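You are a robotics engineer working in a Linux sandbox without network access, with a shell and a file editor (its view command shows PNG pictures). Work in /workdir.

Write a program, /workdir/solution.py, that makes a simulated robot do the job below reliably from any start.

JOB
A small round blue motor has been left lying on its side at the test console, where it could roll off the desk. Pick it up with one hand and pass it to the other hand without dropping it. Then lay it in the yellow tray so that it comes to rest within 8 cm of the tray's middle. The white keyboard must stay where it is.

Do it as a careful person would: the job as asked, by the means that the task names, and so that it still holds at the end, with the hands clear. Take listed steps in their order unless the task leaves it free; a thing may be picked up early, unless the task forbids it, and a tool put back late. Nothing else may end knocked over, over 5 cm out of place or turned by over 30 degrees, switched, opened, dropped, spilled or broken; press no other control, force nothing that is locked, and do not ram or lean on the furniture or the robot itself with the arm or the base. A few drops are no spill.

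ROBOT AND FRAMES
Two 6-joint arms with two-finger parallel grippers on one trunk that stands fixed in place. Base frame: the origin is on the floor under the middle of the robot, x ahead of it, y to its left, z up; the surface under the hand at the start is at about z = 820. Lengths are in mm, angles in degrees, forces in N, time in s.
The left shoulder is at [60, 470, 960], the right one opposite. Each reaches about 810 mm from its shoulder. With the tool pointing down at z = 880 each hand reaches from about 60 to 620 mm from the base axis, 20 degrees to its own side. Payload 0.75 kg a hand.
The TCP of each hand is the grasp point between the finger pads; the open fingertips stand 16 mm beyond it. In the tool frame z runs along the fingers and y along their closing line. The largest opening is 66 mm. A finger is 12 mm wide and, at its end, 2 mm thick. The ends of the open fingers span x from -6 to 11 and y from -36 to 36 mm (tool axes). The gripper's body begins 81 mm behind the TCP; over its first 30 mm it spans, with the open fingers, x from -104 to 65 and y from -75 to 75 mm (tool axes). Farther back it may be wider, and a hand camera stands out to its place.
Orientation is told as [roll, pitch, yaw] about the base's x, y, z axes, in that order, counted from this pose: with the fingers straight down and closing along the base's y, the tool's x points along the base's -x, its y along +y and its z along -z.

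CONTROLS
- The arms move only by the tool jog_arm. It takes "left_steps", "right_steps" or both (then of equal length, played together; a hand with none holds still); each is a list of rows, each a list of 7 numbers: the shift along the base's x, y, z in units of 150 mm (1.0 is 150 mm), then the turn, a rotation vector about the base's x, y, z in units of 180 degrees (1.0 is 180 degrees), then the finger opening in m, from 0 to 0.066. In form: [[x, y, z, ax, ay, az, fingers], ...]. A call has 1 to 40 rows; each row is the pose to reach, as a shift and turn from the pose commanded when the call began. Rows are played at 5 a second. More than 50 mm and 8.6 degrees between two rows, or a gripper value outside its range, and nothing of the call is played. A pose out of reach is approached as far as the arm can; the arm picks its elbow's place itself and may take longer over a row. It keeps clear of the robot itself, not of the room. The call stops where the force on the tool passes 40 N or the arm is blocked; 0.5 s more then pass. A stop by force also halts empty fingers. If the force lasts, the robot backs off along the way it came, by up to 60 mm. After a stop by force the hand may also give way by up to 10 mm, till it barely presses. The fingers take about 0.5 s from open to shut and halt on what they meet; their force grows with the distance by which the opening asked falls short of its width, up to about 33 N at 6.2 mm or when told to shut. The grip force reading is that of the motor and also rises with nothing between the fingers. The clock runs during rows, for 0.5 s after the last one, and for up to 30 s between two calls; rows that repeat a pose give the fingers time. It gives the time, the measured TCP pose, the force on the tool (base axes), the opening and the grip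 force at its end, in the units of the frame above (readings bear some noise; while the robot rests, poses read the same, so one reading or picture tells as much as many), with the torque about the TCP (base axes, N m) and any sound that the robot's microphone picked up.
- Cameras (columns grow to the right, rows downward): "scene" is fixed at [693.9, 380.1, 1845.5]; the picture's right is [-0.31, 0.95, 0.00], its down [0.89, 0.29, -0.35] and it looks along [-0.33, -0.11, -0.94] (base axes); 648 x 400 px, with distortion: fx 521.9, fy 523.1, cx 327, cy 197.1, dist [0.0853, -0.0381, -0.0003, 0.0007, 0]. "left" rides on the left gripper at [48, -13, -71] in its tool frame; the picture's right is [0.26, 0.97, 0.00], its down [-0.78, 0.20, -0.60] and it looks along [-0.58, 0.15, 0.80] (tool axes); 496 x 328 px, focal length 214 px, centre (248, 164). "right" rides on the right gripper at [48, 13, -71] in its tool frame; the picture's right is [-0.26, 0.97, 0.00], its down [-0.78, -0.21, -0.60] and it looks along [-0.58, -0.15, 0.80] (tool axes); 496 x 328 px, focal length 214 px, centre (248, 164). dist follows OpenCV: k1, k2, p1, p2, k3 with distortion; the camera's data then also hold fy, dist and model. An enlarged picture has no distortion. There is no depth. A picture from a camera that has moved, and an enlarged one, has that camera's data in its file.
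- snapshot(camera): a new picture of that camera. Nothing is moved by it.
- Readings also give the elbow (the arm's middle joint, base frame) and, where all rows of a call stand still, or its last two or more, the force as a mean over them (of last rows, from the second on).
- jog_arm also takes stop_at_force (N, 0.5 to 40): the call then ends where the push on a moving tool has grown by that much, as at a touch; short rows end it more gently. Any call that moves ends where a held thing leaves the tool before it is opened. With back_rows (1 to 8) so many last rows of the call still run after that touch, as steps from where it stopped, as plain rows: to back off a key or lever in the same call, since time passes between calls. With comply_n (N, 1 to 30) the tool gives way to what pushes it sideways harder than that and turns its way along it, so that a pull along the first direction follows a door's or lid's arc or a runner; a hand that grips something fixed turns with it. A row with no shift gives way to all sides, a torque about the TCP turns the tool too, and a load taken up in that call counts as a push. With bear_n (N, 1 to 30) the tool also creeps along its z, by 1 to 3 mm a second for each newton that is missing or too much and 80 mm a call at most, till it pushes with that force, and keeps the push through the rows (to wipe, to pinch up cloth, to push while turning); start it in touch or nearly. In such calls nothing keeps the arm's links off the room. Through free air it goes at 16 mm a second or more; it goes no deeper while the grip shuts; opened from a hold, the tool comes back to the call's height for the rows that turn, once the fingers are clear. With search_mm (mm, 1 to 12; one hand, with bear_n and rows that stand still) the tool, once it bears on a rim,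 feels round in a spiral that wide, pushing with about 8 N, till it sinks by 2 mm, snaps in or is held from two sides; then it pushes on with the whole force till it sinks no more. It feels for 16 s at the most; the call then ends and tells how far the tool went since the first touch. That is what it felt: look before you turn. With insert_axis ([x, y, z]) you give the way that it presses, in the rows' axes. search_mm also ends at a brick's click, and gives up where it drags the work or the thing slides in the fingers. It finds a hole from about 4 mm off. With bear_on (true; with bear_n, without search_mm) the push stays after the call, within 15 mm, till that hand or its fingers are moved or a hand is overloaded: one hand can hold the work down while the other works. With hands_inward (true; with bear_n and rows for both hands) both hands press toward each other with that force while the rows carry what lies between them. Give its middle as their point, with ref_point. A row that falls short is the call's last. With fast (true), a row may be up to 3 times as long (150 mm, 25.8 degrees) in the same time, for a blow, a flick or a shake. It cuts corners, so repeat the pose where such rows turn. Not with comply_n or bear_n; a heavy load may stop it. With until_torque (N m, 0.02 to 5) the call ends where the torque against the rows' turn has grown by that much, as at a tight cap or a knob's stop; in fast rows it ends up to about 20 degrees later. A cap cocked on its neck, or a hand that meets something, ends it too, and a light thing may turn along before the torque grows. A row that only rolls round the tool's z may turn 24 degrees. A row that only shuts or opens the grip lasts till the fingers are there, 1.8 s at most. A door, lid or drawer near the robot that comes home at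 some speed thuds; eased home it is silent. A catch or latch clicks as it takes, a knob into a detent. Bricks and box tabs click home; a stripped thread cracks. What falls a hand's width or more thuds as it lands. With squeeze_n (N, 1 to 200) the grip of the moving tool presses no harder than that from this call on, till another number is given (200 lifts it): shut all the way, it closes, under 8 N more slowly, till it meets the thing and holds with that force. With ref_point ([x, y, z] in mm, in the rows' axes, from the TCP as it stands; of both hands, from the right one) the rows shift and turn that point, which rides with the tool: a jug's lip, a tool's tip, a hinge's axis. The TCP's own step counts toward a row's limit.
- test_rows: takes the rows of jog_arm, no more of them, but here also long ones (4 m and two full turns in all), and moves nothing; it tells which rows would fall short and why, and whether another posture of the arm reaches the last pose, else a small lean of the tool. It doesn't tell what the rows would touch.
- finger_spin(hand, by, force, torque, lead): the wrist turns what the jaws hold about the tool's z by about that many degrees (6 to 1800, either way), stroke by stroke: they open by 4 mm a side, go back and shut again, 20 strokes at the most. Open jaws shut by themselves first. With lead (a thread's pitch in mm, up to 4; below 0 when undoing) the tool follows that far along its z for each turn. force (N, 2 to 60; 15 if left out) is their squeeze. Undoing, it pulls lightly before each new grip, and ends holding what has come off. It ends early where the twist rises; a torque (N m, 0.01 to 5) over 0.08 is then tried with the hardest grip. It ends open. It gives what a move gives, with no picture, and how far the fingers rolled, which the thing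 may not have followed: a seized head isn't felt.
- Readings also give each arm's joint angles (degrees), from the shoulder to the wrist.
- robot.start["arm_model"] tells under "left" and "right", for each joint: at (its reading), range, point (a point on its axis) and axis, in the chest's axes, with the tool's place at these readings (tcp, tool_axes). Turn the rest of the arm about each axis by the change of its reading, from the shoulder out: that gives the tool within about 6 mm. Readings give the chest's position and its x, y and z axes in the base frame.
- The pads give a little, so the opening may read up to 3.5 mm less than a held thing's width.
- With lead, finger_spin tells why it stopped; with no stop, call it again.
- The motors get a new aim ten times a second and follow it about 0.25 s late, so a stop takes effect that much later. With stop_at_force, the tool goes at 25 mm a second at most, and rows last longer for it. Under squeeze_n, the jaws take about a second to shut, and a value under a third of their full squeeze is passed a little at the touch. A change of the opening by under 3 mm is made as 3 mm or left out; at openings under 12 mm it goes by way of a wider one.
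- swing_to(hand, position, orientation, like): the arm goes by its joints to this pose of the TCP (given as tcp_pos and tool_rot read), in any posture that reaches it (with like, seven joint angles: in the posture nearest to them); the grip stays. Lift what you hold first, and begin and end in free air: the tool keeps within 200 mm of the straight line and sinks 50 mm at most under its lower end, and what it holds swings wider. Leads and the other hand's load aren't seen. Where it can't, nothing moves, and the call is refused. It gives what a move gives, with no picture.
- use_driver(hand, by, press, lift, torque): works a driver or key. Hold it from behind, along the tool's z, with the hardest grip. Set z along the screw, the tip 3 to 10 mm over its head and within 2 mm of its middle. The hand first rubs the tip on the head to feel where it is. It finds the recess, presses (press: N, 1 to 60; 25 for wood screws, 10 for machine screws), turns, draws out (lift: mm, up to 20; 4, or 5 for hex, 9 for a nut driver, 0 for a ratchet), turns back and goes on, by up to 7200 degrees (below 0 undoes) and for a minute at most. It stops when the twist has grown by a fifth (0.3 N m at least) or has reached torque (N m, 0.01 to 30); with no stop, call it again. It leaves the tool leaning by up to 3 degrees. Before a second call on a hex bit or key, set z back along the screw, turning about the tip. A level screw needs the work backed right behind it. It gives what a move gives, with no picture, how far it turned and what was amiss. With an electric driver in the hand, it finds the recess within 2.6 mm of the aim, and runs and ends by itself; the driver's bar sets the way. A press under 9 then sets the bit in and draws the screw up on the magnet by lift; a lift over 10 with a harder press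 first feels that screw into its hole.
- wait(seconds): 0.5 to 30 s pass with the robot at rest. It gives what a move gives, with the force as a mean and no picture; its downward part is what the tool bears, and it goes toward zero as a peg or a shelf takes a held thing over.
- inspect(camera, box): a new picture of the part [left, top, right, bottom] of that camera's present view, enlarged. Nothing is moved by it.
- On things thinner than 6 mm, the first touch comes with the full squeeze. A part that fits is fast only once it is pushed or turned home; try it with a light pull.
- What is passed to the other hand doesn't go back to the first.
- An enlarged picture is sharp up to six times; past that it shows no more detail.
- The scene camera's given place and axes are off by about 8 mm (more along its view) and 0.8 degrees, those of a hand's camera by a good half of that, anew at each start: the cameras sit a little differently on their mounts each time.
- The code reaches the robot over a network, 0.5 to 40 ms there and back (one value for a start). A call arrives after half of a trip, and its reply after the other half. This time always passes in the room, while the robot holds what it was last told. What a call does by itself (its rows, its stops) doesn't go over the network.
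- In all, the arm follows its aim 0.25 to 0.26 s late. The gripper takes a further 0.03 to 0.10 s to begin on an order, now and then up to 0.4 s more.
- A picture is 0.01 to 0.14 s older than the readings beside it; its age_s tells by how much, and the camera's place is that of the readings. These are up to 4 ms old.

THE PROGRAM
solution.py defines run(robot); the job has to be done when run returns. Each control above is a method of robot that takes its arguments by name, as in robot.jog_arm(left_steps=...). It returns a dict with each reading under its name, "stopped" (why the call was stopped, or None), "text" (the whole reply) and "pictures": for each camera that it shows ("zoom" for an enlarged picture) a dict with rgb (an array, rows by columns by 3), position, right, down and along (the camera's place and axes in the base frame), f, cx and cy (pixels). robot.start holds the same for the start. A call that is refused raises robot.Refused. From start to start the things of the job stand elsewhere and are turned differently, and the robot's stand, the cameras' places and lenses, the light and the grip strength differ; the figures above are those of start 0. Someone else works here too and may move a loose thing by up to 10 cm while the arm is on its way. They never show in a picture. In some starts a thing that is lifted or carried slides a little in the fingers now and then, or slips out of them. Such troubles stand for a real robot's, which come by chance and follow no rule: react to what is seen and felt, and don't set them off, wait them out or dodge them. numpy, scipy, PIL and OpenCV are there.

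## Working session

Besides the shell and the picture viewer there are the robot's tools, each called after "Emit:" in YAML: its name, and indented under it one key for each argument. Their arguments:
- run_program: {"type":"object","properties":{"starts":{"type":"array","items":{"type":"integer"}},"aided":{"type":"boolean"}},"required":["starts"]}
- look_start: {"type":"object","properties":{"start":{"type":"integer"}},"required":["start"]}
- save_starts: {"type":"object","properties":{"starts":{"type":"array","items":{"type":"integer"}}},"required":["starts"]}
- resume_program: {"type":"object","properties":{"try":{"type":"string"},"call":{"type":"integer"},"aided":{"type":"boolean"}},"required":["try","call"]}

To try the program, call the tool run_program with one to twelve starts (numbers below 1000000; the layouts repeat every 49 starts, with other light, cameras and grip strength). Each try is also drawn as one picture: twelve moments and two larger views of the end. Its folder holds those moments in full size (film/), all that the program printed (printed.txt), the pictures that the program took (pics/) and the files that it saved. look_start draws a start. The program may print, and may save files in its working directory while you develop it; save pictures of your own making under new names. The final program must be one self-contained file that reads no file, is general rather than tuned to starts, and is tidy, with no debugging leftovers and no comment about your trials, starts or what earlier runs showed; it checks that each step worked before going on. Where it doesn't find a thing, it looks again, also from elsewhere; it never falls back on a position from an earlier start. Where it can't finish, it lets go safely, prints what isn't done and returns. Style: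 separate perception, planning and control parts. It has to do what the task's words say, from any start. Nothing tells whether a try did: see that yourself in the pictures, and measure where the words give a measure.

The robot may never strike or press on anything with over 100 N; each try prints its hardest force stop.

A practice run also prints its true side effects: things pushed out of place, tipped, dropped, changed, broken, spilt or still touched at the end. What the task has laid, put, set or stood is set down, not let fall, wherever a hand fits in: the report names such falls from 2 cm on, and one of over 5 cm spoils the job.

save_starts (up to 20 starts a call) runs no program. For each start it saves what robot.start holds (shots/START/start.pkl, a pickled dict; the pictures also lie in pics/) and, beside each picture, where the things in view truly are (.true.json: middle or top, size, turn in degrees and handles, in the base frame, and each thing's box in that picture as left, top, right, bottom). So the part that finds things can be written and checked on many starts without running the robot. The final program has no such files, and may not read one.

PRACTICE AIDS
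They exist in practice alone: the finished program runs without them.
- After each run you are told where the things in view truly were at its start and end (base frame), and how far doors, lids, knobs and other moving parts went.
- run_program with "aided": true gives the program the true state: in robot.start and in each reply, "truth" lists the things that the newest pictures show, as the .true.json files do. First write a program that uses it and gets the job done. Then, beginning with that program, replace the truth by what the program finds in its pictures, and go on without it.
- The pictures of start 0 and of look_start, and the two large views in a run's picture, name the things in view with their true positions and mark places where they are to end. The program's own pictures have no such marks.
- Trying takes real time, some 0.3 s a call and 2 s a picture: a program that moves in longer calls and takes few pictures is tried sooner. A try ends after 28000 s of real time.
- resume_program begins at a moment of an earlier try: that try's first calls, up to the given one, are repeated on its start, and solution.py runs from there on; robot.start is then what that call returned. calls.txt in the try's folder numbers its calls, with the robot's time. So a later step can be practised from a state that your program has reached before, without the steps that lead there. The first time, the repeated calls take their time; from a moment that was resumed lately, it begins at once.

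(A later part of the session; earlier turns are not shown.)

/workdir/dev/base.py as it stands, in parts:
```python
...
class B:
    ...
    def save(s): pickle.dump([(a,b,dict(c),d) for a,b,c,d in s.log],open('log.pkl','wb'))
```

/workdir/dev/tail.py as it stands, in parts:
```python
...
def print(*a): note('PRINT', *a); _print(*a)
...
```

Emit:
run_program:
  starts: [39,40,41,42,43,44,45,46,47,48]

```text
start 39: the program ran to its end; ended at 82 s after 52 calls; force stops 0; side effects: none; picture: runs/035_start39/film.png
truly, at the start (base frame, mm): small motor middle [569.0, 203.0, 863.0], turned -90.0 degrees; hold tray middle [425.0, -10.0, 840.0], turned 89.0 degrees; keyboard middle [590.0, 349.0, 833.0], turned -94.0 degrees; crimping pliers middle [453.0, -284.0, 828.0], turned 82.0 degrees; blue pliers handle middle [431.0, -308.0, 828.0], turned to 0.0 degrees (shut 0.0, open 16.0); enter key middle [568.0, 292.0, 841.0], slid to -0.0 (shut 0.0, open 4.0)
truly, at the end (base frame, mm): small motor middle [437.0, -16.0, 847.0], turned -120.0 degrees; hold tray middle [425.0, -10.0, 840.0], turned 89.0 degrees; keyboard middle [590.0, 349.0, 833.0], turned -94.0 degrees; enter key middle [568.0, 292.0, 841.0], slid to -0.0 (shut 0.0, open 4.0); console emergency stop middle [854.0, 285.0, 915.0], slid to 0.0 (shut 0.0, open 8.0); stop button middle [865.0, 350.0, 896.0], slid to -0.0 (shut 0.0, open 4.0); start button middle [865.0, 405.0, 896.0], slid to -0.0 (shut 0.0, open 4.0); faster button middle [865.0, 460.0, 896.0], slid to -0.0 (shut 0.0, open 4.0); slower button middle [865.0, 515.0, 896.0], slid to -0.0 (shut 0.0, open 4.0); console enable switch middle [861.0, 590.0, 903.0], turned to 90.0 degrees (shut 0.0, open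 90.0); crimping pliers middle [453.0, -284.0, 828.0], turned 82.0 degrees; mouse middle [430.0, 639.0, 836.0], turned -90.0 degrees; blue pliers handle middle [431.0, -308.0, 828.0], turned to 0.0 degrees (shut 0.0, open 16.0)
truly, parts that move: blue pliers handle turns from 0 (shut) to 16 (open) degrees: 0 at the start, 0 to 0 on the way, 0 at the end; enter key slides from 0 (shut) to 4 (open) mm: -0 at the start, -0 to -0 on the way, -0 at the end; console emergency stop slides from 0 (shut) to 8 (open) mm: 0 at the start, 0 to 0 on the way, 0 at the end; stop button slides from 0 (shut) to 4 (open) mm: -0 at the start, -0 to -0 on the way, -0 at the end; start button slides from 0 (shut) to 4 (open) mm: -0 at the start, -0 to -0 on the way, -0 at the end; faster button slides from 0 (shut) to 4 (open) mm: -0 at the start, -0 to -0 on the way, -0 at the end; slower button slides from 0 (shut) to 4 (open) mm: -0 at the start, -0 to -0 on the way, -0 at the end; console enable switch turns from 0 (shut) to 90 (open) degrees: 90 at the start, 90 to 90 on the way, 90 at the end
The motor lies 14 mm from the tray's middle.
Done: the motor has been picked up, passed and laid in the tray.

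start 40: the program ran to its end; ended at 103 s after 58 calls; force stops 0; side effects: none; picture: runs/035_start40/film.png
truly, at the start (base frame, mm): small motor middle [717.0, 234.0, 863.0], turned -90.0 degrees; hold tray middle [597.0, 14.0, 840.0], turned -16.0 degrees; keyboard middle [738.0, 380.0, 833.0], turned -94.0 degrees; mouse middle [578.0, 670.0, 836.0], turned -90.0 degrees; blue pliers handle middle [579.0, -277.0, 828.0], turned to 0.0 degrees (shut 0.0, open 16.0); crimping pliers middle [601.0, -253.0, 828.0], turned 82.0 degrees
truly, at the end (base frame, mm): small motor middle [581.0, 9.0, 847.0], turned -127.0 degrees; hold tray middle [597.0, 14.0, 840.0], turned -16.0 degrees; keyboard middle [738.0, 380.0, 833.0], turned -94.0 degrees; enter key middle [716.0, 323.0, 841.0], slid to -0.0 (shut 0.0, open 4.0); console emergency stop middle [954.0, 285.0, 915.0], slid to 0.0 (shut 0.0, open 8.0); stop button middle [964.0, 350.0, 896.0], slid to -0.0 (shut 0.0, open 4.0); start button middle [964.0, 405.0, 896.0], slid to -0.0 (shut 0.0, open 4.0); mouse middle [578.0, 670.0, 836.0], turned -90.0 degrees
truly, parts that move: blue pliers handle turns from 0 (shut) to 16 (open) degrees: 0 at the start, 0 to 0 on the way, 0 at the end; enter key slides from 0 (shut) to 4 (open) mm: -0 at the start, -0 to -0 on the way, -0 at the end; start button slides from 0 (shut) to 4 (open) mm: -0 at the start, -0 to -0 on the way, -0 at the end; faster button slides from 0 (shut) to 4 (open) mm: -0 at the start, -0 to -0 on the way, -0 at the end; slower button slides from 0 (shut) to 4 (open) mm: -0 at the start, -0 to -0 on the way, -0 at the end; console enable switch turns from 0 (shut) to 90 (open) degrees: 90 at the start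, 90 to 90 on the way, 90 at the end; console emergency stop slides from 0 (shut) to 8 (open) mm: 0 at the start, 0 to 0 on the way, 0 at the end; computer flap turns from 0 (shut) to 110 (open) degrees: 0 at the start, 0 to 0 on the way, 0 at the end
The motor lies 16 mm from the tray's middle.
Done: the motor has been picked up, passed and laid in the tray.

start 41: the program ran to its end; ended at 88 s after 55 calls; force stops 0; side effects: none; picture: runs/035_start41/film.png
truly, at the start (base frame, mm): small motor middle [603.0, 284.0, 863.0], turned -90.0 degrees; hold tray middle [481.0, 28.0, 840.0], turned 5.0 degrees; keyboard middle [624.0, 430.0, 833.0], turned -94.0 degrees; blue pliers handle middle [465.0, -227.0, 828.0], turned to 0.0 degrees (shut 0.0, open 16.0); crimping pliers middle [487.0, -203.0, 828.0], turned 82.0 degrees; signal lead middle [721.0, -221.0, 851.0]; enter key middle [602.0, 373.0, 841.0], slid to -0.0 (shut 0.0, open 4.0)
truly, at the end (base frame, mm): small motor middle [479.0, 32.0, 847.0], turned -119.0 degrees; hold tray middle [481.0, 28.0, 840.0], turned 5.0 degrees; keyboard middle [624.0, 430.0, 833.0], turned -94.0 degrees; enter key middle [602.0, 373.0, 841.0], slid to -0.0 (shut 0.0, open 4.0); console emergency stop middle [854.0, 335.0, 915.0], slid to 0.0 (shut 0.0, open 8.0); stop button middle [864.0, 400.0, 896.0], slid to -0.0 (shut 0.0, open 4.0); start button middle [864.0, 455.0, 896.0], slid to -0.0 (shut 0.0, open 4.0); console enable switch middle [861.0, 640.0, 903.0], turned to 90.0 degrees (shut 0.0, open 90.0); crimping pliers middle [487.0, -203.0, 828.0], turned 82.0 degrees; blue pliers handle middle [465.0, -227.0, 828.0], turned to 0.0 degrees (shut 0.0, open 16.0);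 monitor middle [1050.0, 368.0, 1152.0], turned -90.0 degrees
truly, parts that move: blue pliers handle turns from 0 (shut) to 16 (open) degrees: 0 at the start, 0 to 0 on the way, 0 at the end; enter key slides from 0 (shut) to 4 (open) mm: -0 at the start, -0 to -0 on the way, -0 at the end; console emergency stop slides from 0 (shut) to 8 (open) mm: 0 at the start, 0 to 0 on the way, 0 at the end; stop button slides from 0 (shut) to 4 (open) mm: -0 at the start, -0 to -0 on the way, -0 at the end; start button slides from 0 (shut) to 4 (open) mm: -0 at the start, -0 to -0 on the way, -0 at the end; faster button slides from 0 (shut) to 4 (open) mm: -0 at the start, -0 to -0 on the way, -0 at the end; console enable switch turns from 0 (shut) to 90 (open) degrees: 90 at the start, 90 to 90 on the way, 90 at the end
The motor lies 8 mm from the tray's middle.
Done: the motor has been picked up, passed and laid in the tray.

start 42: the program ran to its end; ended at 93 s after 59 calls; force stops 0; side effects: none; picture: runs/035_start42/film.png
truly, at the start (base frame, mm): small motor middle [560.0, 234.0, 863.0], turned -90.0 degrees; hold tray middle [560.0, 22.0, 840.0], turned -9.0 degrees; keyboard middle [581.0, 380.0, 833.0], turned -94.0 degrees; crimping pliers middle [444.0, -253.0, 828.0], turned 82.0 degrees; blue pliers handle middle [422.0, -277.0, 828.0], turned to 0.0 degrees (shut 0.0, open 16.0); enter key middle [559.0, 323.0, 841.0], slid to -0.0 (shut 0.0, open 4.0); signal lead middle [671.0, -271.0, 851.0]
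truly, at the end (base frame, mm): small motor middle [554.0, 27.0, 847.0], turned -123.0 degrees; hold tray middle [560.0, 22.0, 840.0], turned -9.0 degrees; keyboard middle [581.0, 380.0, 833.0], turned -94.0 degrees; console emergency stop middle [804.0, 285.0, 915.0], slid to 0.0 (shut 0.0, open 8.0); stop button middle [815.0, 350.0, 896.0], slid to -0.0 (shut 0.0, open 4.0); start button middle [815.0, 405.0, 896.0], slid to -0.0 (shut 0.0, open 4.0); enter key middle [559.0, 323.0, 841.0], slid to -0.0 (shut 0.0, open 4.0); faster button middle [815.0, 460.0, 896.0], slid to -0.0 (shut 0.0, open 4.0); slower button middle [815.0, 515.0, 896.0], slid to -0.0 (shut 0.0, open 4.0); console enable switch middle [811.0, 590.0, 903.0], turned to 90.0 degrees (shut 0.0, open 90.0); monitor middle [1000.0, 317.0, 1152.0], turned -90.0 degrees; mouse middle [421.0, 670.0, 836.0], turned -90.0 degrees; crimping pliers middle [444.0, -253.0, 828.0], turned 82.0 degrees; blue pliers handle middle [422.0, -277.0, 828.0], turned to 0.0 degrees (shut 0.0, open 16.0)
truly, parts that move: blue pliers handle turns from 0 (shut) to 16 (open) degrees: 0 at the start, 0 to 0 on the way, 0 at the end; enter key slides from 0 (shut) to 4 (open) mm: -0 at the start, -0 to -0 on the way, -0 at the end; console emergency stop slides from 0 (shut) to 8 (open) mm: 0 at the start, 0 to 0 on the way, 0 at the end; stop button slides from 0 (shut) to 4 (open) mm: -0 at the start, -0 to -0 on the way, -0 at the end; start button slides from 0 (shut) to 4 (open) mm: -0 at the start, -0 to -0 on the way, -0 at the end; faster button slides from 0 (shut) to 4 (open) mm: -0 at the start, -0 to -0 on the way, -0 at the end; slower button slides from 0 (shut) to 4 (open) mm: -0 at the start, -0 to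 -0 on the way, -0 at the end; console enable switch turns from 0 (shut) to 90 (open) degrees: 90 at the start, 90 to 90 on the way, 90 at the end
The motor lies 11 mm from the tray's middle.
Done: the motor has been picked up, passed and laid in the tray.

start 43: the program ran to its end; ended at 105 s after 60 calls; force stops 0; side effects: none; picture: runs/035_start43/film.png
truly, at the start (base frame, mm): small motor middle [661.0, 234.0, 863.0], turned -90.0 degrees; hold tray middle [602.0, 45.0, 840.0], turned 2.0 degrees; keyboard middle [682.0, 380.0, 833.0], turned -94.0 degrees; blue pliers handle middle [523.0, -277.0, 828.0], turned to 0.0 degrees (shut 0.0, open 16.0); crimping pliers middle [545.0, -253.0, 828.0], turned 82.0 degrees; enter key middle [660.0, 323.0, 841.0], slid to -0.0 (shut 0.0, open 4.0)
truly, at the end (base frame, mm): small motor middle [593.0, 35.0, 847.0], turned -131.0 degrees; hold tray middle [602.0, 45.0, 840.0], turned 2.0 degrees; keyboard middle [682.0, 380.0, 833.0], turned -94.0 degrees; enter key middle [660.0, 323.0, 841.0], slid to -0.0 (shut 0.0, open 4.0); start button middle [914.0, 405.0, 896.0], slid to -0.0 (shut 0.0, open 4.0); stop button middle [914.0, 350.0, 896.0], slid to -0.0 (shut 0.0, open 4.0); console emergency stop middle [904.0, 285.0, 915.0], slid to 0.0 (shut 0.0, open 8.0); faster button middle [914.0, 460.0, 896.0], slid to -0.0 (shut 0.0, open 4.0); slower button middle [914.0, 515.0, 896.0], slid to -0.0 (shut 0.0, open 4.0); console enable switch middle [911.0, 590.0, 903.0], turned to 90.0 degrees (shut 0.0, open 90.0); mouse middle [522.0, 670.0, 836.0], turned -90.0 degrees
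truly, parts that move: blue pliers handle turns from 0 (shut) to 16 (open) degrees: 0 at the start, 0 to 0 on the way, 0 at the end; enter key slides from 0 (shut) to 4 (open) mm: -0 at the start, -0 to -0 on the way, -0 at the end; console emergency stop slides from 0 (shut) to 8 (open) mm: 0 at the start, 0 to 0 on the way, 0 at the end; stop button slides from 0 (shut) to 4 (open) mm: -0 at the start, -0 to -0 on the way, -0 at the end; start button slides from 0 (shut) to 4 (open) mm: -0 at the start, -0 to -0 on the way, -0 at the end; faster button slides from 0 (shut) to 4 (open) mm: -0 at the start, -0 to -0 on the way, -0 at the end; slower button slides from 0 (shut) to 4 (open) mm: -0 at the start, -0 to -0 on the way, -0 at the end; console enable switch turns from 0 (shut) to 90 (open) degrees: 90 at the start, 90 to 90 on the way, 90 at the end
The motor lies 10 mm from the tray's middle.
Done: the motor has been picked up, passed and laid in the tray.

start 44: the program ran to its end; ended at 92 s after 57 calls; force stops 0; side effects: none; picture: runs/035_start44/film.png
truly, at the start (base frame, mm): small motor middle [519.0, 200.0, 863.0], turned -90.0 degrees; hold tray middle [545.0, -16.0, 840.0], turned -178.0 degrees; keyboard middle [540.0, 346.0, 833.0], turned -94.0 degrees; mouse middle [380.0, 636.0, 836.0], turned -90.0 degrees; crimping pliers middle [403.0, -282.0, 828.0], turned 82.0 degrees; blue pliers handle middle [380.0, -306.0, 828.0], turned to 0.0 degrees (shut 0.0, open 16.0); signal lead middle [671.0, -271.0, 851.0]
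truly, at the end (base frame, mm): small motor middle [539.0, -1.0, 847.0], turned -155.0 degrees; hold tray middle [545.0, -16.0, 840.0], turned -178.0 degrees; keyboard middle [540.0, 346.0, 833.0], turned -94.0 degrees; console emergency stop middle [804.0, 285.0, 915.0], slid to 0.0 (shut 0.0, open 8.0); stop button middle [815.0, 350.0, 896.0], slid to -0.0 (shut 0.0, open 4.0); start button middle [815.0, 405.0, 896.0], slid to -0.0 (shut 0.0, open 4.0); enter key middle [518.0, 289.0, 841.0], slid to -0.0 (shut 0.0, open 4.0); faster button middle [815.0, 460.0, 896.0], slid to -0.0 (shut 0.0, open 4.0); slower button middle [815.0, 515.0, 896.0], slid to -0.0 (shut 0.0, open 4.0); console enable switch middle [811.0, 590.0, 903.0], turned to 90.0 degrees (shut 0.0, open 90.0); monitor middle [1000.0, 317.0, 1152.0], turned -90.0 degrees; crimping pliers middle [403.0, -282.0, 828.0], turned 82.0 degrees; monitor cable middle [1043.0, 557.0, 940.0]
truly, parts that move: blue pliers handle turns from 0 (shut) to 16 (open) degrees: 0 at the start, 0 to 0 on the way, 0 at the end; enter key slides from 0 (shut) to 4 (open) mm: -0 at the start, -0 to -0 on the way, -0 at the end; console emergency stop slides from 0 (shut) to 8 (open) mm: 0 at the start, 0 to 0 on the way, 0 at the end; stop button slides from 0 (shut) to 4 (open) mm: -0 at the start, -0 to -0 on the way, -0 at the end; start button slides from 0 (shut) to 4 (open) mm: -0 at the start, -0 to -0 on the way, -0 at the end; faster button slides from 0 (shut) to 4 (open) mm: -0 at the start, -0 to -0 on the way, -0 at the end; slower button slides from 0 (shut) to 4 (open) mm: -0 at the start, -0 to -0 on the way, -0 at the end; console enable switch turns from 0 (shut) to 90 (open) degrees: 90 at the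 start, 90 to 90 on the way, 90 at the end
The motor lies 15 mm from the tray's middle.
Done: the motor has been picked up, passed and laid in the tray.

start 45: the program ran to its end; ended at 96 s after 57 calls; force stops 0; side effects: none; picture: runs/035_start45/film.png
truly, at the start (base frame, mm): small motor middle [542.0, 234.0, 863.0], turned -90.0 degrees; hold tray middle [448.0, 43.0, 840.0], turned 0.0 degrees; keyboard middle [563.0, 380.0, 833.0], turned -94.0 degrees; blue pliers handle middle [404.0, -277.0, 828.0], turned to 0.0 degrees (shut 0.0, open 16.0); crimping pliers middle [426.0, -253.0, 828.0], turned 82.0 degrees; enter key middle [541.0, 323.0, 841.0], slid to -0.0 (shut 0.0, open 4.0)
truly, at the end (base frame, mm): small motor middle [453.0, 50.0, 847.0], turned -135.0 degrees; hold tray middle [448.0, 43.0, 840.0], turned 0.0 degrees; keyboard middle [563.0, 380.0, 833.0], turned -94.0 degrees; enter key middle [541.0, 323.0, 841.0], slid to -0.0 (shut 0.0, open 4.0); console emergency stop middle [854.0, 285.0, 915.0], slid to 0.0 (shut 0.0, open 8.0); faster button middle [865.0, 460.0, 896.0], slid to -0.0 (shut 0.0, open 4.0); console enable switch middle [861.0, 590.0, 903.0], turned to 90.0 degrees (shut 0.0, open 90.0); mouse middle [403.0, 670.0, 836.0], turned -90.0 degrees; crimping pliers middle [426.0, -253.0, 828.0], turned 82.0 degrees
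truly, parts that move: blue pliers handle turns from 0 (shut) to 16 (open) degrees: 0 at the start, 0 to 0 on the way, 0 at the end; enter key slides from 0 (shut) to 4 (open) mm: -0 at the start, -0 to -0 on the way, -0 at the end; console emergency stop slides from 0 (shut) to 8 (open) mm: 0 at the start, 0 to 0 on the way, 0 at the end; stop button slides from 0 (shut) to 4 (open) mm: -0 at the start, -0 to -0 on the way, -0 at the end; start button slides from 0 (shut) to 4 (open) mm: -0 at the start, -0 to -0 on the way, -0 at the end; faster button slides from 0 (shut) to 4 (open) mm: -0 at the start, -0 to -0 on the way, -0 at the end; slower button slides from 0 (shut) to 4 (open) mm: -0 at the start, -0 to -0 on the way, -0 at the end; console enable switch turns from 0 (shut) to 90 (open) degrees: 90 at the start, 90 to 90 on the way, 90 at the end
The motor lies 13 mm from the tray's middle.
Done: the motor has been picked up, passed and laid in the tray.

start 46: the program ran to its end; ended at 90 s after 56 calls; force stops 0; side effects: none; picture: runs/035_start46/film.png
truly, at the start (base frame, mm): small motor middle [563.0, 234.0, 863.0], turned -90.0 degrees; hold tray middle [552.0, 5.0, 840.0], turned -92.0 degrees; keyboard middle [584.0, 380.0, 833.0], turned -94.0 degrees; mouse middle [424.0, 670.0, 836.0], turned -90.0 degrees; blue pliers handle middle [425.0, -277.0, 828.0], turned to 0.0 degrees (shut 0.0, open 16.0); crimping pliers middle [447.0, -253.0, 828.0], turned 82.0 degrees; signal lead middle [671.0, -271.0, 851.0]
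truly, at the end (base frame, mm): small motor middle [558.0, 6.0, 847.0], turned -134.0 degrees; hold tray middle [552.0, 5.0, 840.0], turned -92.0 degrees; keyboard middle [584.0, 380.0, 833.0], turned -94.0 degrees; console emergency stop middle [804.0, 285.0, 915.0], slid to 0.0 (shut 0.0, open 8.0); stop button middle [814.0, 350.0, 896.0], slid to -0.0 (shut 0.0, open 4.0); start button middle [814.0, 405.0, 896.0], slid to -0.0 (shut 0.0, open 4.0); enter key middle [562.0, 323.0, 841.0], slid to -0.0 (shut 0.0, open 4.0); faster button middle [814.0, 460.0, 896.0], slid to -0.0 (shut 0.0, open 4.0); slower button middle [814.0, 515.0, 896.0], slid to -0.0 (shut 0.0, open 4.0); console enable switch middle [811.0, 590.0, 903.0], turned to 90.0 degrees (shut 0.0, open 90.0); monitor middle [1000.0, 318.0, 1152.0], turned -90.0 degrees; crimping pliers middle [447.0, -253.0, 828.0], turned 82.0 degrees; blue pliers handle middle [425.0, -277.0, 828.0], turned to 0.0 degrees (shut 0.0, open 16.0); monitor cable middle [1043.0, 557.0, 940.0]; mouse middle [424.0, 670.0, 836.0], turned -90.0 degrees
truly, parts that move: blue pliers handle turns from 0 (shut) to 16 (open) degrees: 0 at the start, 0 to 0 on the way, 0 at the end; enter key slides from 0 (shut) to 4 (open) mm: -0 at the start, -0 to -0 on the way, -0 at the end; console emergency stop slides from 0 (shut) to 8 (open) mm: 0 at the start, 0 to 0 on the way, 0 at the end; stop button slides from 0 (shut) to 4 (open) mm: -0 at the start, -0 to -0 on the way, -0 at the end; start button slides from 0 (shut) to 4 (open) mm: -0 at the start, -0 to -0 on the way, -0 at the end; faster button slides from 0 (shut) to 4 (open) mm: -0 at the start, -0 to -0 on the way, -0 at the end; slower button slides from 0 (shut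) to 4 (open) mm: -0 at the start, -0 to -0 on the way, -0 at the end; console enable switch turns from 0 (shut) to 90 (open) degrees: 90 at the start, 90 to 90 on the way, 90 at the end
The motor lies 5 mm from the tray's middle.
Done: the motor has been picked up, passed and laid in the tray.

start 47: the program ran to its end; ended at 99 s after 56 calls; force stops 0; side effects: none; picture: runs/035_start47/film.png
truly, at the start (base frame, mm): small motor middle [584.0, 184.0, 863.0], turned -90.0 degrees; hold tray middle [602.0, -20.0, 840.0], turned -11.0 degrees; keyboard middle [605.0, 330.0, 833.0], turned -94.0 degrees; mouse middle [445.0, 620.0, 836.0], turned -90.0 degrees; crimping pliers middle [468.0, -303.0, 828.0], turned 82.0 degrees; blue pliers handle middle [446.0, -327.0, 828.0], turned to 0.0 degrees (shut 0.0, open 16.0)
truly, at the end (base frame, mm): small motor middle [599.0, -20.0, 847.0], turned -127.0 degrees; hold tray middle [604.0, -16.0, 840.0], turned -11.0 degrees; keyboard middle [605.0, 330.0, 833.0], turned -94.0 degrees; enter key middle [583.0, 273.0, 841.0], slid to -0.0 (shut 0.0, open 4.0); console emergency stop middle [904.0, 235.0, 915.0], slid to 0.0 (shut 0.0, open 8.0); stop button middle [915.0, 300.0, 896.0], slid to -0.0 (shut 0.0, open 4.0); start button middle [915.0, 355.0, 896.0], slid to -0.0 (shut 0.0, open 4.0); faster button middle [915.0, 410.0, 896.0], slid to -0.0 (shut 0.0, open 4.0); slower button middle [915.0, 465.0, 896.0], slid to -0.0 (shut 0.0, open 4.0); console enable switch middle [911.0, 540.0, 903.0], turned to 90.0 degrees (shut 0.0, open 90.0); mouse middle [445.0, 620.0, 836.0], turned -90.0 degrees
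truly, parts that move: blue pliers handle turns from 0 (shut) to 16 (open) degrees: 0 at the start, 0 to 0 on the way, 0 at the end; enter key slides from 0 (shut) to 4 (open) mm: -0 at the start, -0 to -0 on the way, -0 at the end; console emergency stop slides from 0 (shut) to 8 (open) mm: 0 at the start, 0 to 0 on the way, 0 at the end; stop button slides from 0 (shut) to 4 (open) mm: -0 at the start, -0 to -0 on the way, -0 at the end; start button slides from 0 (shut) to 4 (open) mm: -0 at the start, -0 to -0 on the way, -0 at the end; faster button slides from 0 (shut) to 4 (open) mm: -0 at the start, -0 to -0 on the way, -0 at the end; slower button slides from 0 (shut) to 4 (open) mm: -0 at the start, -0 to -0 on the way, -0 at the end; console enable switch turns from 0 (shut) to 90 (open) degrees: 90 at the start, 90 to 90 on the way, 90 at the end
The motor lies 7 mm from the tray's middle.
Done: the motor has been picked up, passed and laid in the tray.

start 48: the program ran to its end; ended at 104 s after 58 calls; force stops 0; side effects: none; picture: runs/035_start48/film.png
truly, at the start (base frame, mm): small motor middle [634.0, 234.0, 863.0], turned -90.0 degrees; hold tray middle [599.0, 17.0, 840.0], turned -152.0 degrees; keyboard middle [655.0, 380.0, 833.0], turned -94.0 degrees; mouse middle [495.0, 670.0, 836.0], turned -90.0 degrees; blue pliers handle middle [496.0, -277.0, 828.0], turned to 0.0 degrees (shut 0.0, open 16.0); crimping pliers middle [518.0, -253.0, 828.0], turned 82.0 degrees
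truly, at the end (base frame, mm): small motor middle [574.0, 11.0, 847.0], turned -151.0 degrees; hold tray middle [599.0, 17.0, 840.0], turned -152.0 degrees; keyboard middle [655.0, 380.0, 833.0], turned -94.0 degrees; enter key middle [633.0, 323.0, 841.0], slid to -0.0 (shut 0.0, open 4.0); console emergency stop middle [954.0, 285.0, 915.0], slid to 0.0 (shut 0.0, open 8.0); stop button middle [965.0, 350.0, 896.0], slid to -0.0 (shut 0.0, open 4.0); mouse middle [495.0, 670.0, 836.0], turned -90.0 degrees; crimping pliers middle [518.0, -253.0, 828.0], turned 82.0 degrees; blue pliers handle middle [496.0, -277.0, 828.0], turned to 0.0 degrees (shut 0.0, open 16.0)
truly, parts that move: blue pliers handle turns from 0 (shut) to 16 (open) degrees: 0 at the start, 0 to 0 on the way, 0 at the end; enter key slides from 0 (shut) to 4 (open) mm: -0 at the start, -0 to -0 on the way, -0 at the end; start button slides from 0 (shut) to 4 (open) mm: -0 at the start, -0 to -0 on the way, -0 at the end; faster button slides from 0 (shut) to 4 (open) mm: -0 at the start, -0 to -0 on the way, -0 at the end; slower button slides from 0 (shut) to 4 (open) mm: -0 at the start, -0 to -0 on the way, -0 at the end; console enable switch turns from 0 (shut) to 90 (open) degrees: 90 at the start, 90 to 90 on the way, 90 at the end; console emergency stop slides from 0 (shut) to 8 (open) mm: 0 at the start, 0 to 0 on the way, 0 at the end; stop button slides from 0 (shut) to 4 (open) mm: -0 at the start, -0 to -0 on the way, -0 at the end
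The motor lies 25 mm from the tray's middle.
Done: the motor has been picked up, passed and laid in the tray.
```

View /workdir/runs/035_start47/film.png

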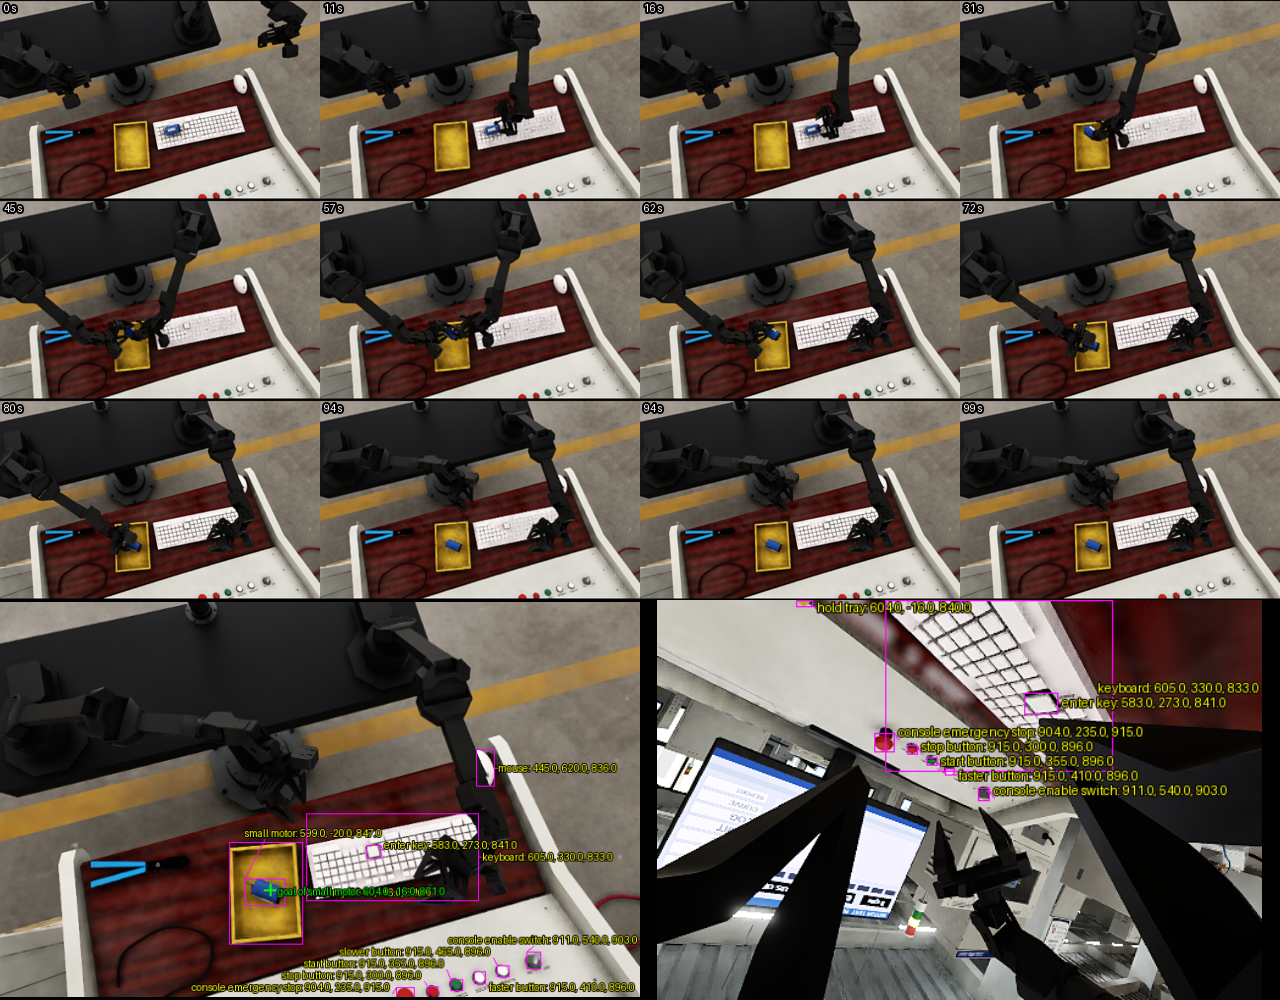

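View /workdir/runs/035_start48/film.png

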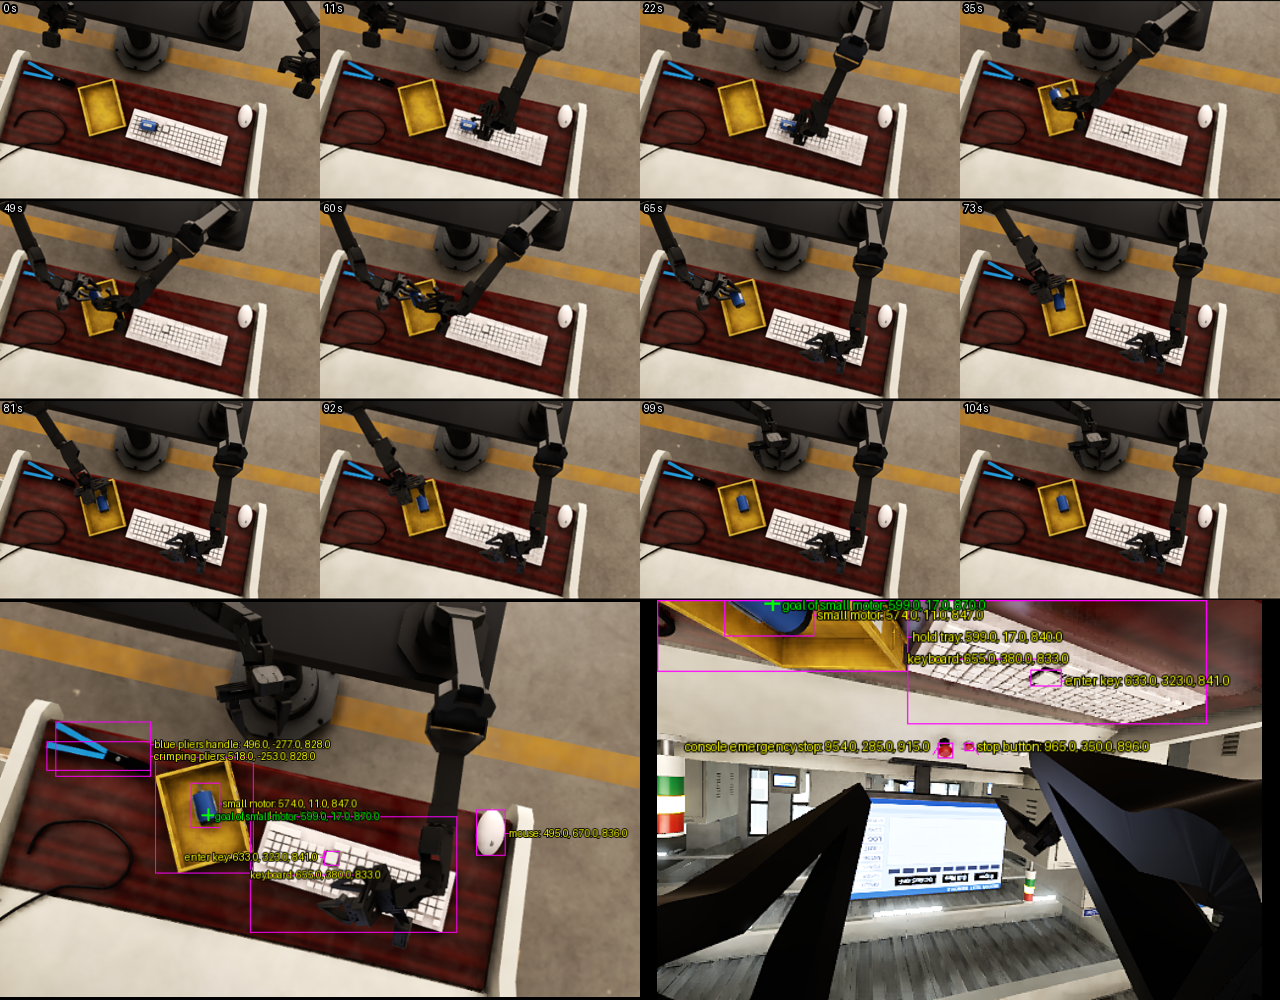

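```bash
cd /workdir; for s in 39 40 41 42 43 44 45 46 47 48; do echo "== $s"; cat runs/035_start$s/printed.txt; ls runs/035_start$s/film | tr '\n' ' '; echo; done; cat runs/035_start47/calls.txt | cut -c1-200
```

```text
== 39
The motor lies 14 mm from the tray's middle.
Done: the motor has been picked up, passed and laid in the tray.
00_0s.png 01_9s.png 02_14s.png 03_28s.png 04_41s.png 05_55s.png 06_55s.png 07_60s.png 08_67s.png 09_79s.png 10_79s.png 11_82s.png 
== 40
The motor lies 16 mm from the tray's middle.
Done: the motor has been picked up, passed and laid in the tray.
00_0s.png 01_12s.png 02_23s.png 03_32s.png 04_46s.png 05_58s.png 06_69s.png 07_75s.png 08_84s.png 09_90s.png 10_98s.png 11_103s.png 
== 41
The motor lies 8 mm from the tray's middle.
Done: the motor has been picked up, passed and laid in the tray.
00_0s.png 01_9s.png 02_20s.png 03_29s.png 04_42s.png 05_54s.png 06_60s.png 07_66s.png 08_72s.png 09_79s.png 10_85s.png 11_88s.png 
== 42
The motor lies 11 mm from the tray's middle.
Done: the motor has been picked up, passed and laid in the tray.
00_0s.png 01_9s.png 02_21s.png 03_33s.png 04_45s.png 05_56s.png 06_62s.png 07_68s.png 08_77s.png 09_84s.png 10_90s.png 11_93s.png 
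== 43
The motor lies 10 mm from the tray's middle.
Done: the motor has been picked up, passed and laid in the tray.
00_0s.png 01_10s.png 02_21s.png 03_30s.png 04_45s.png 05_57s.png 06_65s.png 07_78s.png 08_85s.png 09_91s.png 10_100s.png 11_105s.png 
== 44
The motor lies 15 mm from the tray's middle.
Done: the motor has been picked up, passed and laid in the tray.
00_0s.png 01_10s.png 02_21s.png 03_32s.png 04_45s.png 05_56s.png 06_62s.png 07_68s.png 08_75s.png 09_82s.png 10_89s.png 11_92s.png 
== 45
The motor lies 13 mm from the tray's middle.
Done: the motor has been picked up, passed and laid in the tray.
00_0s.png 01_10s.png 02_21s.png 03_32s.png 04_43s.png 05_54s.png 06_66s.png 07_72s.png 08_77s.png 09_84s.png 10_92s.png 11_96s.png 
== 46
The motor lies 5 mm from the tray's middle.
Done: the motor has been picked up, passed and laid in the tray.
00_0s.png 01_9s.png 02_20s.png 03_29s.png 04_42s.png 05_53s.png 06_60s.png 07_67s.png 08_73s.png 09_80s.png 10_86s.png 11_90s.png 
== 47
The motor lies 7 mm from the tray's middle.
Done: the motor has been picked up, passed and laid in the tray.
00_0s.png 01_11s.png 02_16s.png 03_31s.png 04_45s.png 05_57s.png 06_62s.png 07_72s.png 08_80s.png 09_94s.png 10_94s.png 11_99s.png 
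== 48
The motor lies 25 mm from the tray's middle.
Done: the motor has been picked up, passed and laid in the tray.
00_0s.png 01_11s.png 02_22s.png 03_35s.png 04_49s.png 05_60s.png 06_65s.png 07_73s.png 08_81s.png 09_92s.png 10_99s.png 11_104s.png 
1 0.2 s snapshot
2 3.8 s swing_to
3 11.1 s jog_arm
4 11.1 s snapshot
5 15.0 s jog_arm
6 15.0 s snapshot
7 16.1 s jog_arm
8 18.9 s jog_arm
9 18.9 s snapshot
10 19.9 s jog_arm
11 21.1 s jog_arm
12 21.8 s jog_arm
13 25.0 s jog_arm
14 25.0 s snapshot
15 30.6 s jog_arm
16 31.4 s swing_to
17 36.5 s jog_arm
18 36.5 s snapshot
19 40.9 s jog_arm
20 40.9 s snapshot
21 41.5 s snapshot
22 44.9 s jog_arm
23 45.0 s snapshot
24 46.8 s jog_arm
25 46.9 s snapshot
26 48.1 s jog_arm
27 48.8 s jog_arm
28 49.7 s jog_arm
29 51.0 s jog_arm
30 52.2 s jog_arm
31 53.1 s jog_arm
32 55.7 s jog_arm
33 57.5 s jog_arm
34 62.1 s jog_arm
35 62.1 s snapshot
36 62.4 s snapshot
37 63.9 s inspect
38 68.7 s jog_arm
39 71.4 s jog_arm
40 71.5 s snapshot
41 71.8 s snapshot
42 73.5 s inspect
43 78.8 s jog_arm
44 79.5 s jog_arm
45 79.5 s snapshot
46 79.8 s snapshot
47 81.5 s inspect
48 82.5 s jog_arm
49 83.7 s jog_arm
50 84.7 s jog_arm
51 87.2 s jog_arm
52 90.5 s jog_arm
53 94.1 s jog_arm
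54 94.2 s snapshot
55 98.6 s wait
56 98.6 s snapshot
```

```bash
cd /workdir && python3 - <<'E'
import glob, numpy as np
from PIL import Image, ImageDraw
S=range(39,49)
W,H=300,188
sheet=Image.new('RGB',(W*5,H*6))
for k,s in enumerate(S):
    f=sorted(glob.glob(f'runs/035_start{s}/film/*.png'))
    for r,i in enumerate((4,7,11)):
        im=Image.open(f[i]).convert('RGB').resize((W,H),Image.LANCZOS)
        ImageDraw.Draw(im).text((4,H-14),f'{s} {f[i].split("_")[-1][:-4]}',fill=(255,255,0))
        sheet.paste(im,((k%5)*W,((k//5)*3+r)*H))
sheet.save('dev/final_sheet.png')
end={39:((437,-16),(425,-10)),40:((581,9),(597,14)),41:((479,32),(481,28)),42:((554,27),(560,22)),43:((593,35),(602,45)),44:((539,-1),(545,-16)),45:((453,50),(448,43)),46:((558,6),(552,5)),47:((599,-20),(604,-16)),48:((574,11),(599,17))}
print({s:round(float(np.hypot(*(np.subtract(*v))))) for s,v in end.items()})
E
grep -nE "open\(|pickle|truth|imwrite|\.save\(|start [0-9]|trial" solution.py; md5sum solution.py; grep -n "^import\|^from\|^# ---\|^# ===" solution.py
```

```text
{39: 13, 40: 17, 41: 4, 42: 8, 43: 13, 44: 16, 45: 9, 46: 6, 47: 6, 48: 26}
361:        trials = ((guess, (4, 1.5)), (guess, (30, 12, 4, 1.5)), (centred, (12, 4, 1.5)))
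363:                            for start, widths in trials), key=lambda fit: fit[1])
6a62f8ca7889a46bdf9044a226cac823  solution.py
7:import itertools
8:from contextlib import suppress
9:from dataclasses import dataclass, field, replace
10:from functools import partial
12:import cv2
13:import numpy as np
14:from scipy.ndimage import map_coordinates
15:from scipy.optimize import least_squares
16:from scipy.spatial import cKDTree
17:from scipy.spatial.transform import Rotation
19:# ======================================================================================
21:# ======================================================================================
145:# ======================================================================================
147:# ======================================================================================
445:# ======================================================================================
447:# ======================================================================================
864:# ======================================================================================
866:# ======================================================================================
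1210:# ======================================================================================
1212:# ======================================================================================
```

View /workdir/dev/final_sheet.png

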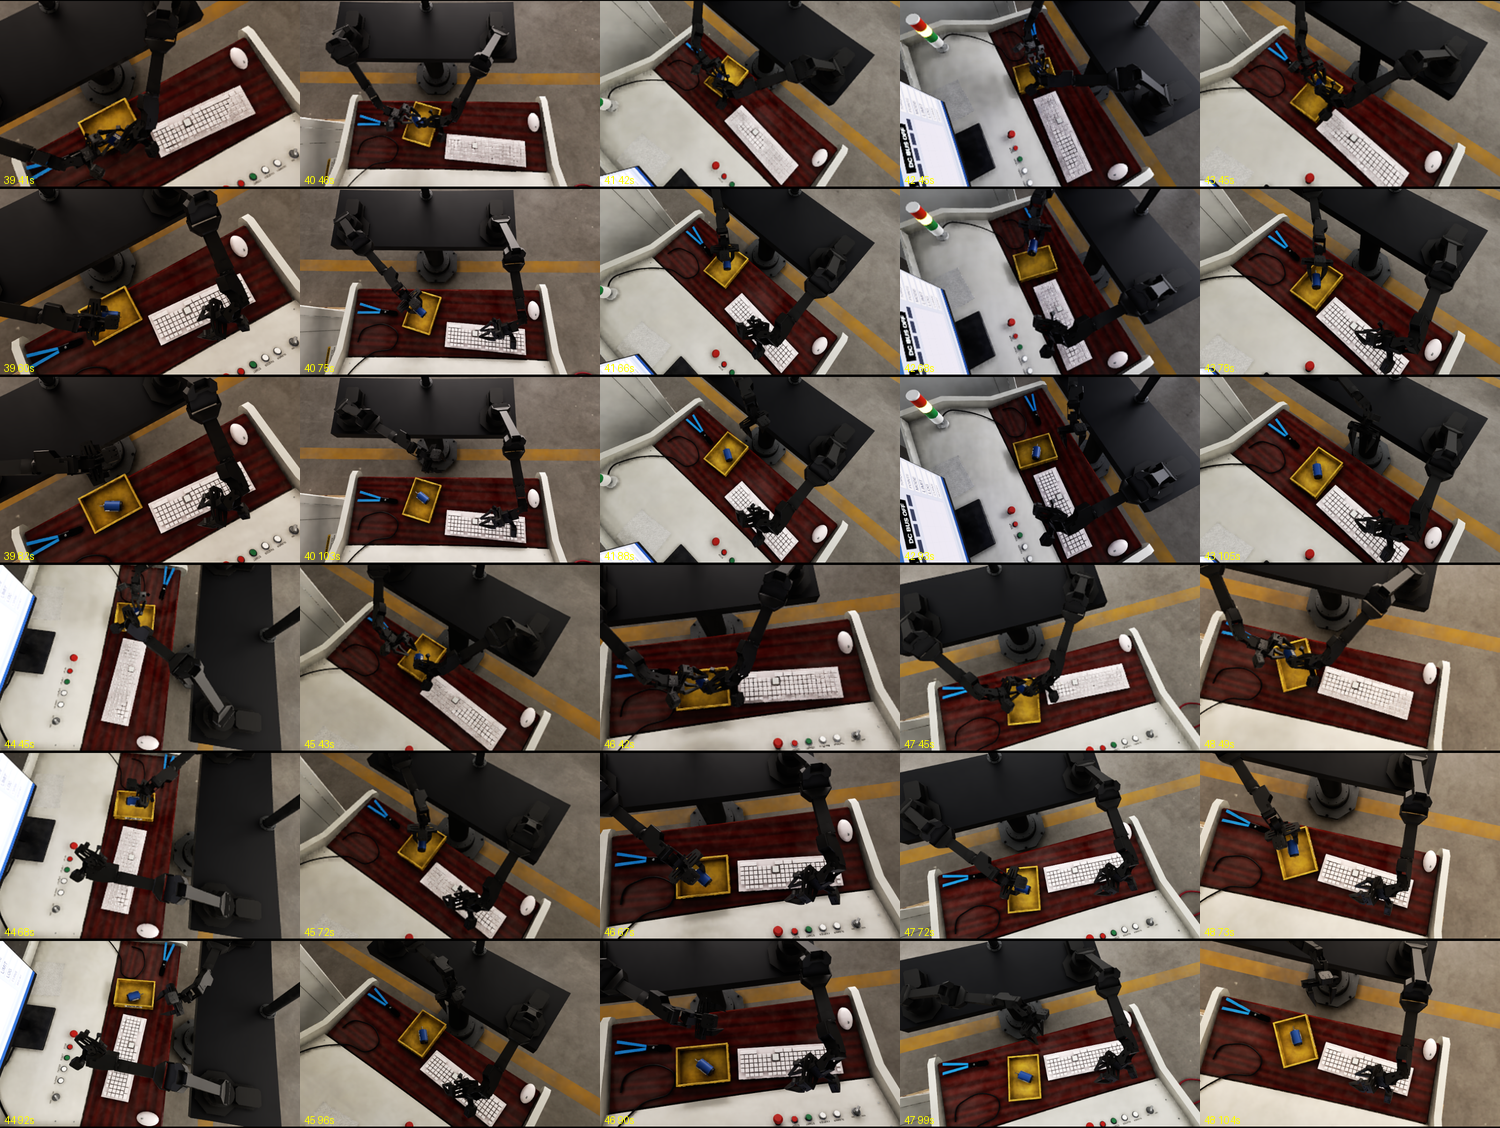

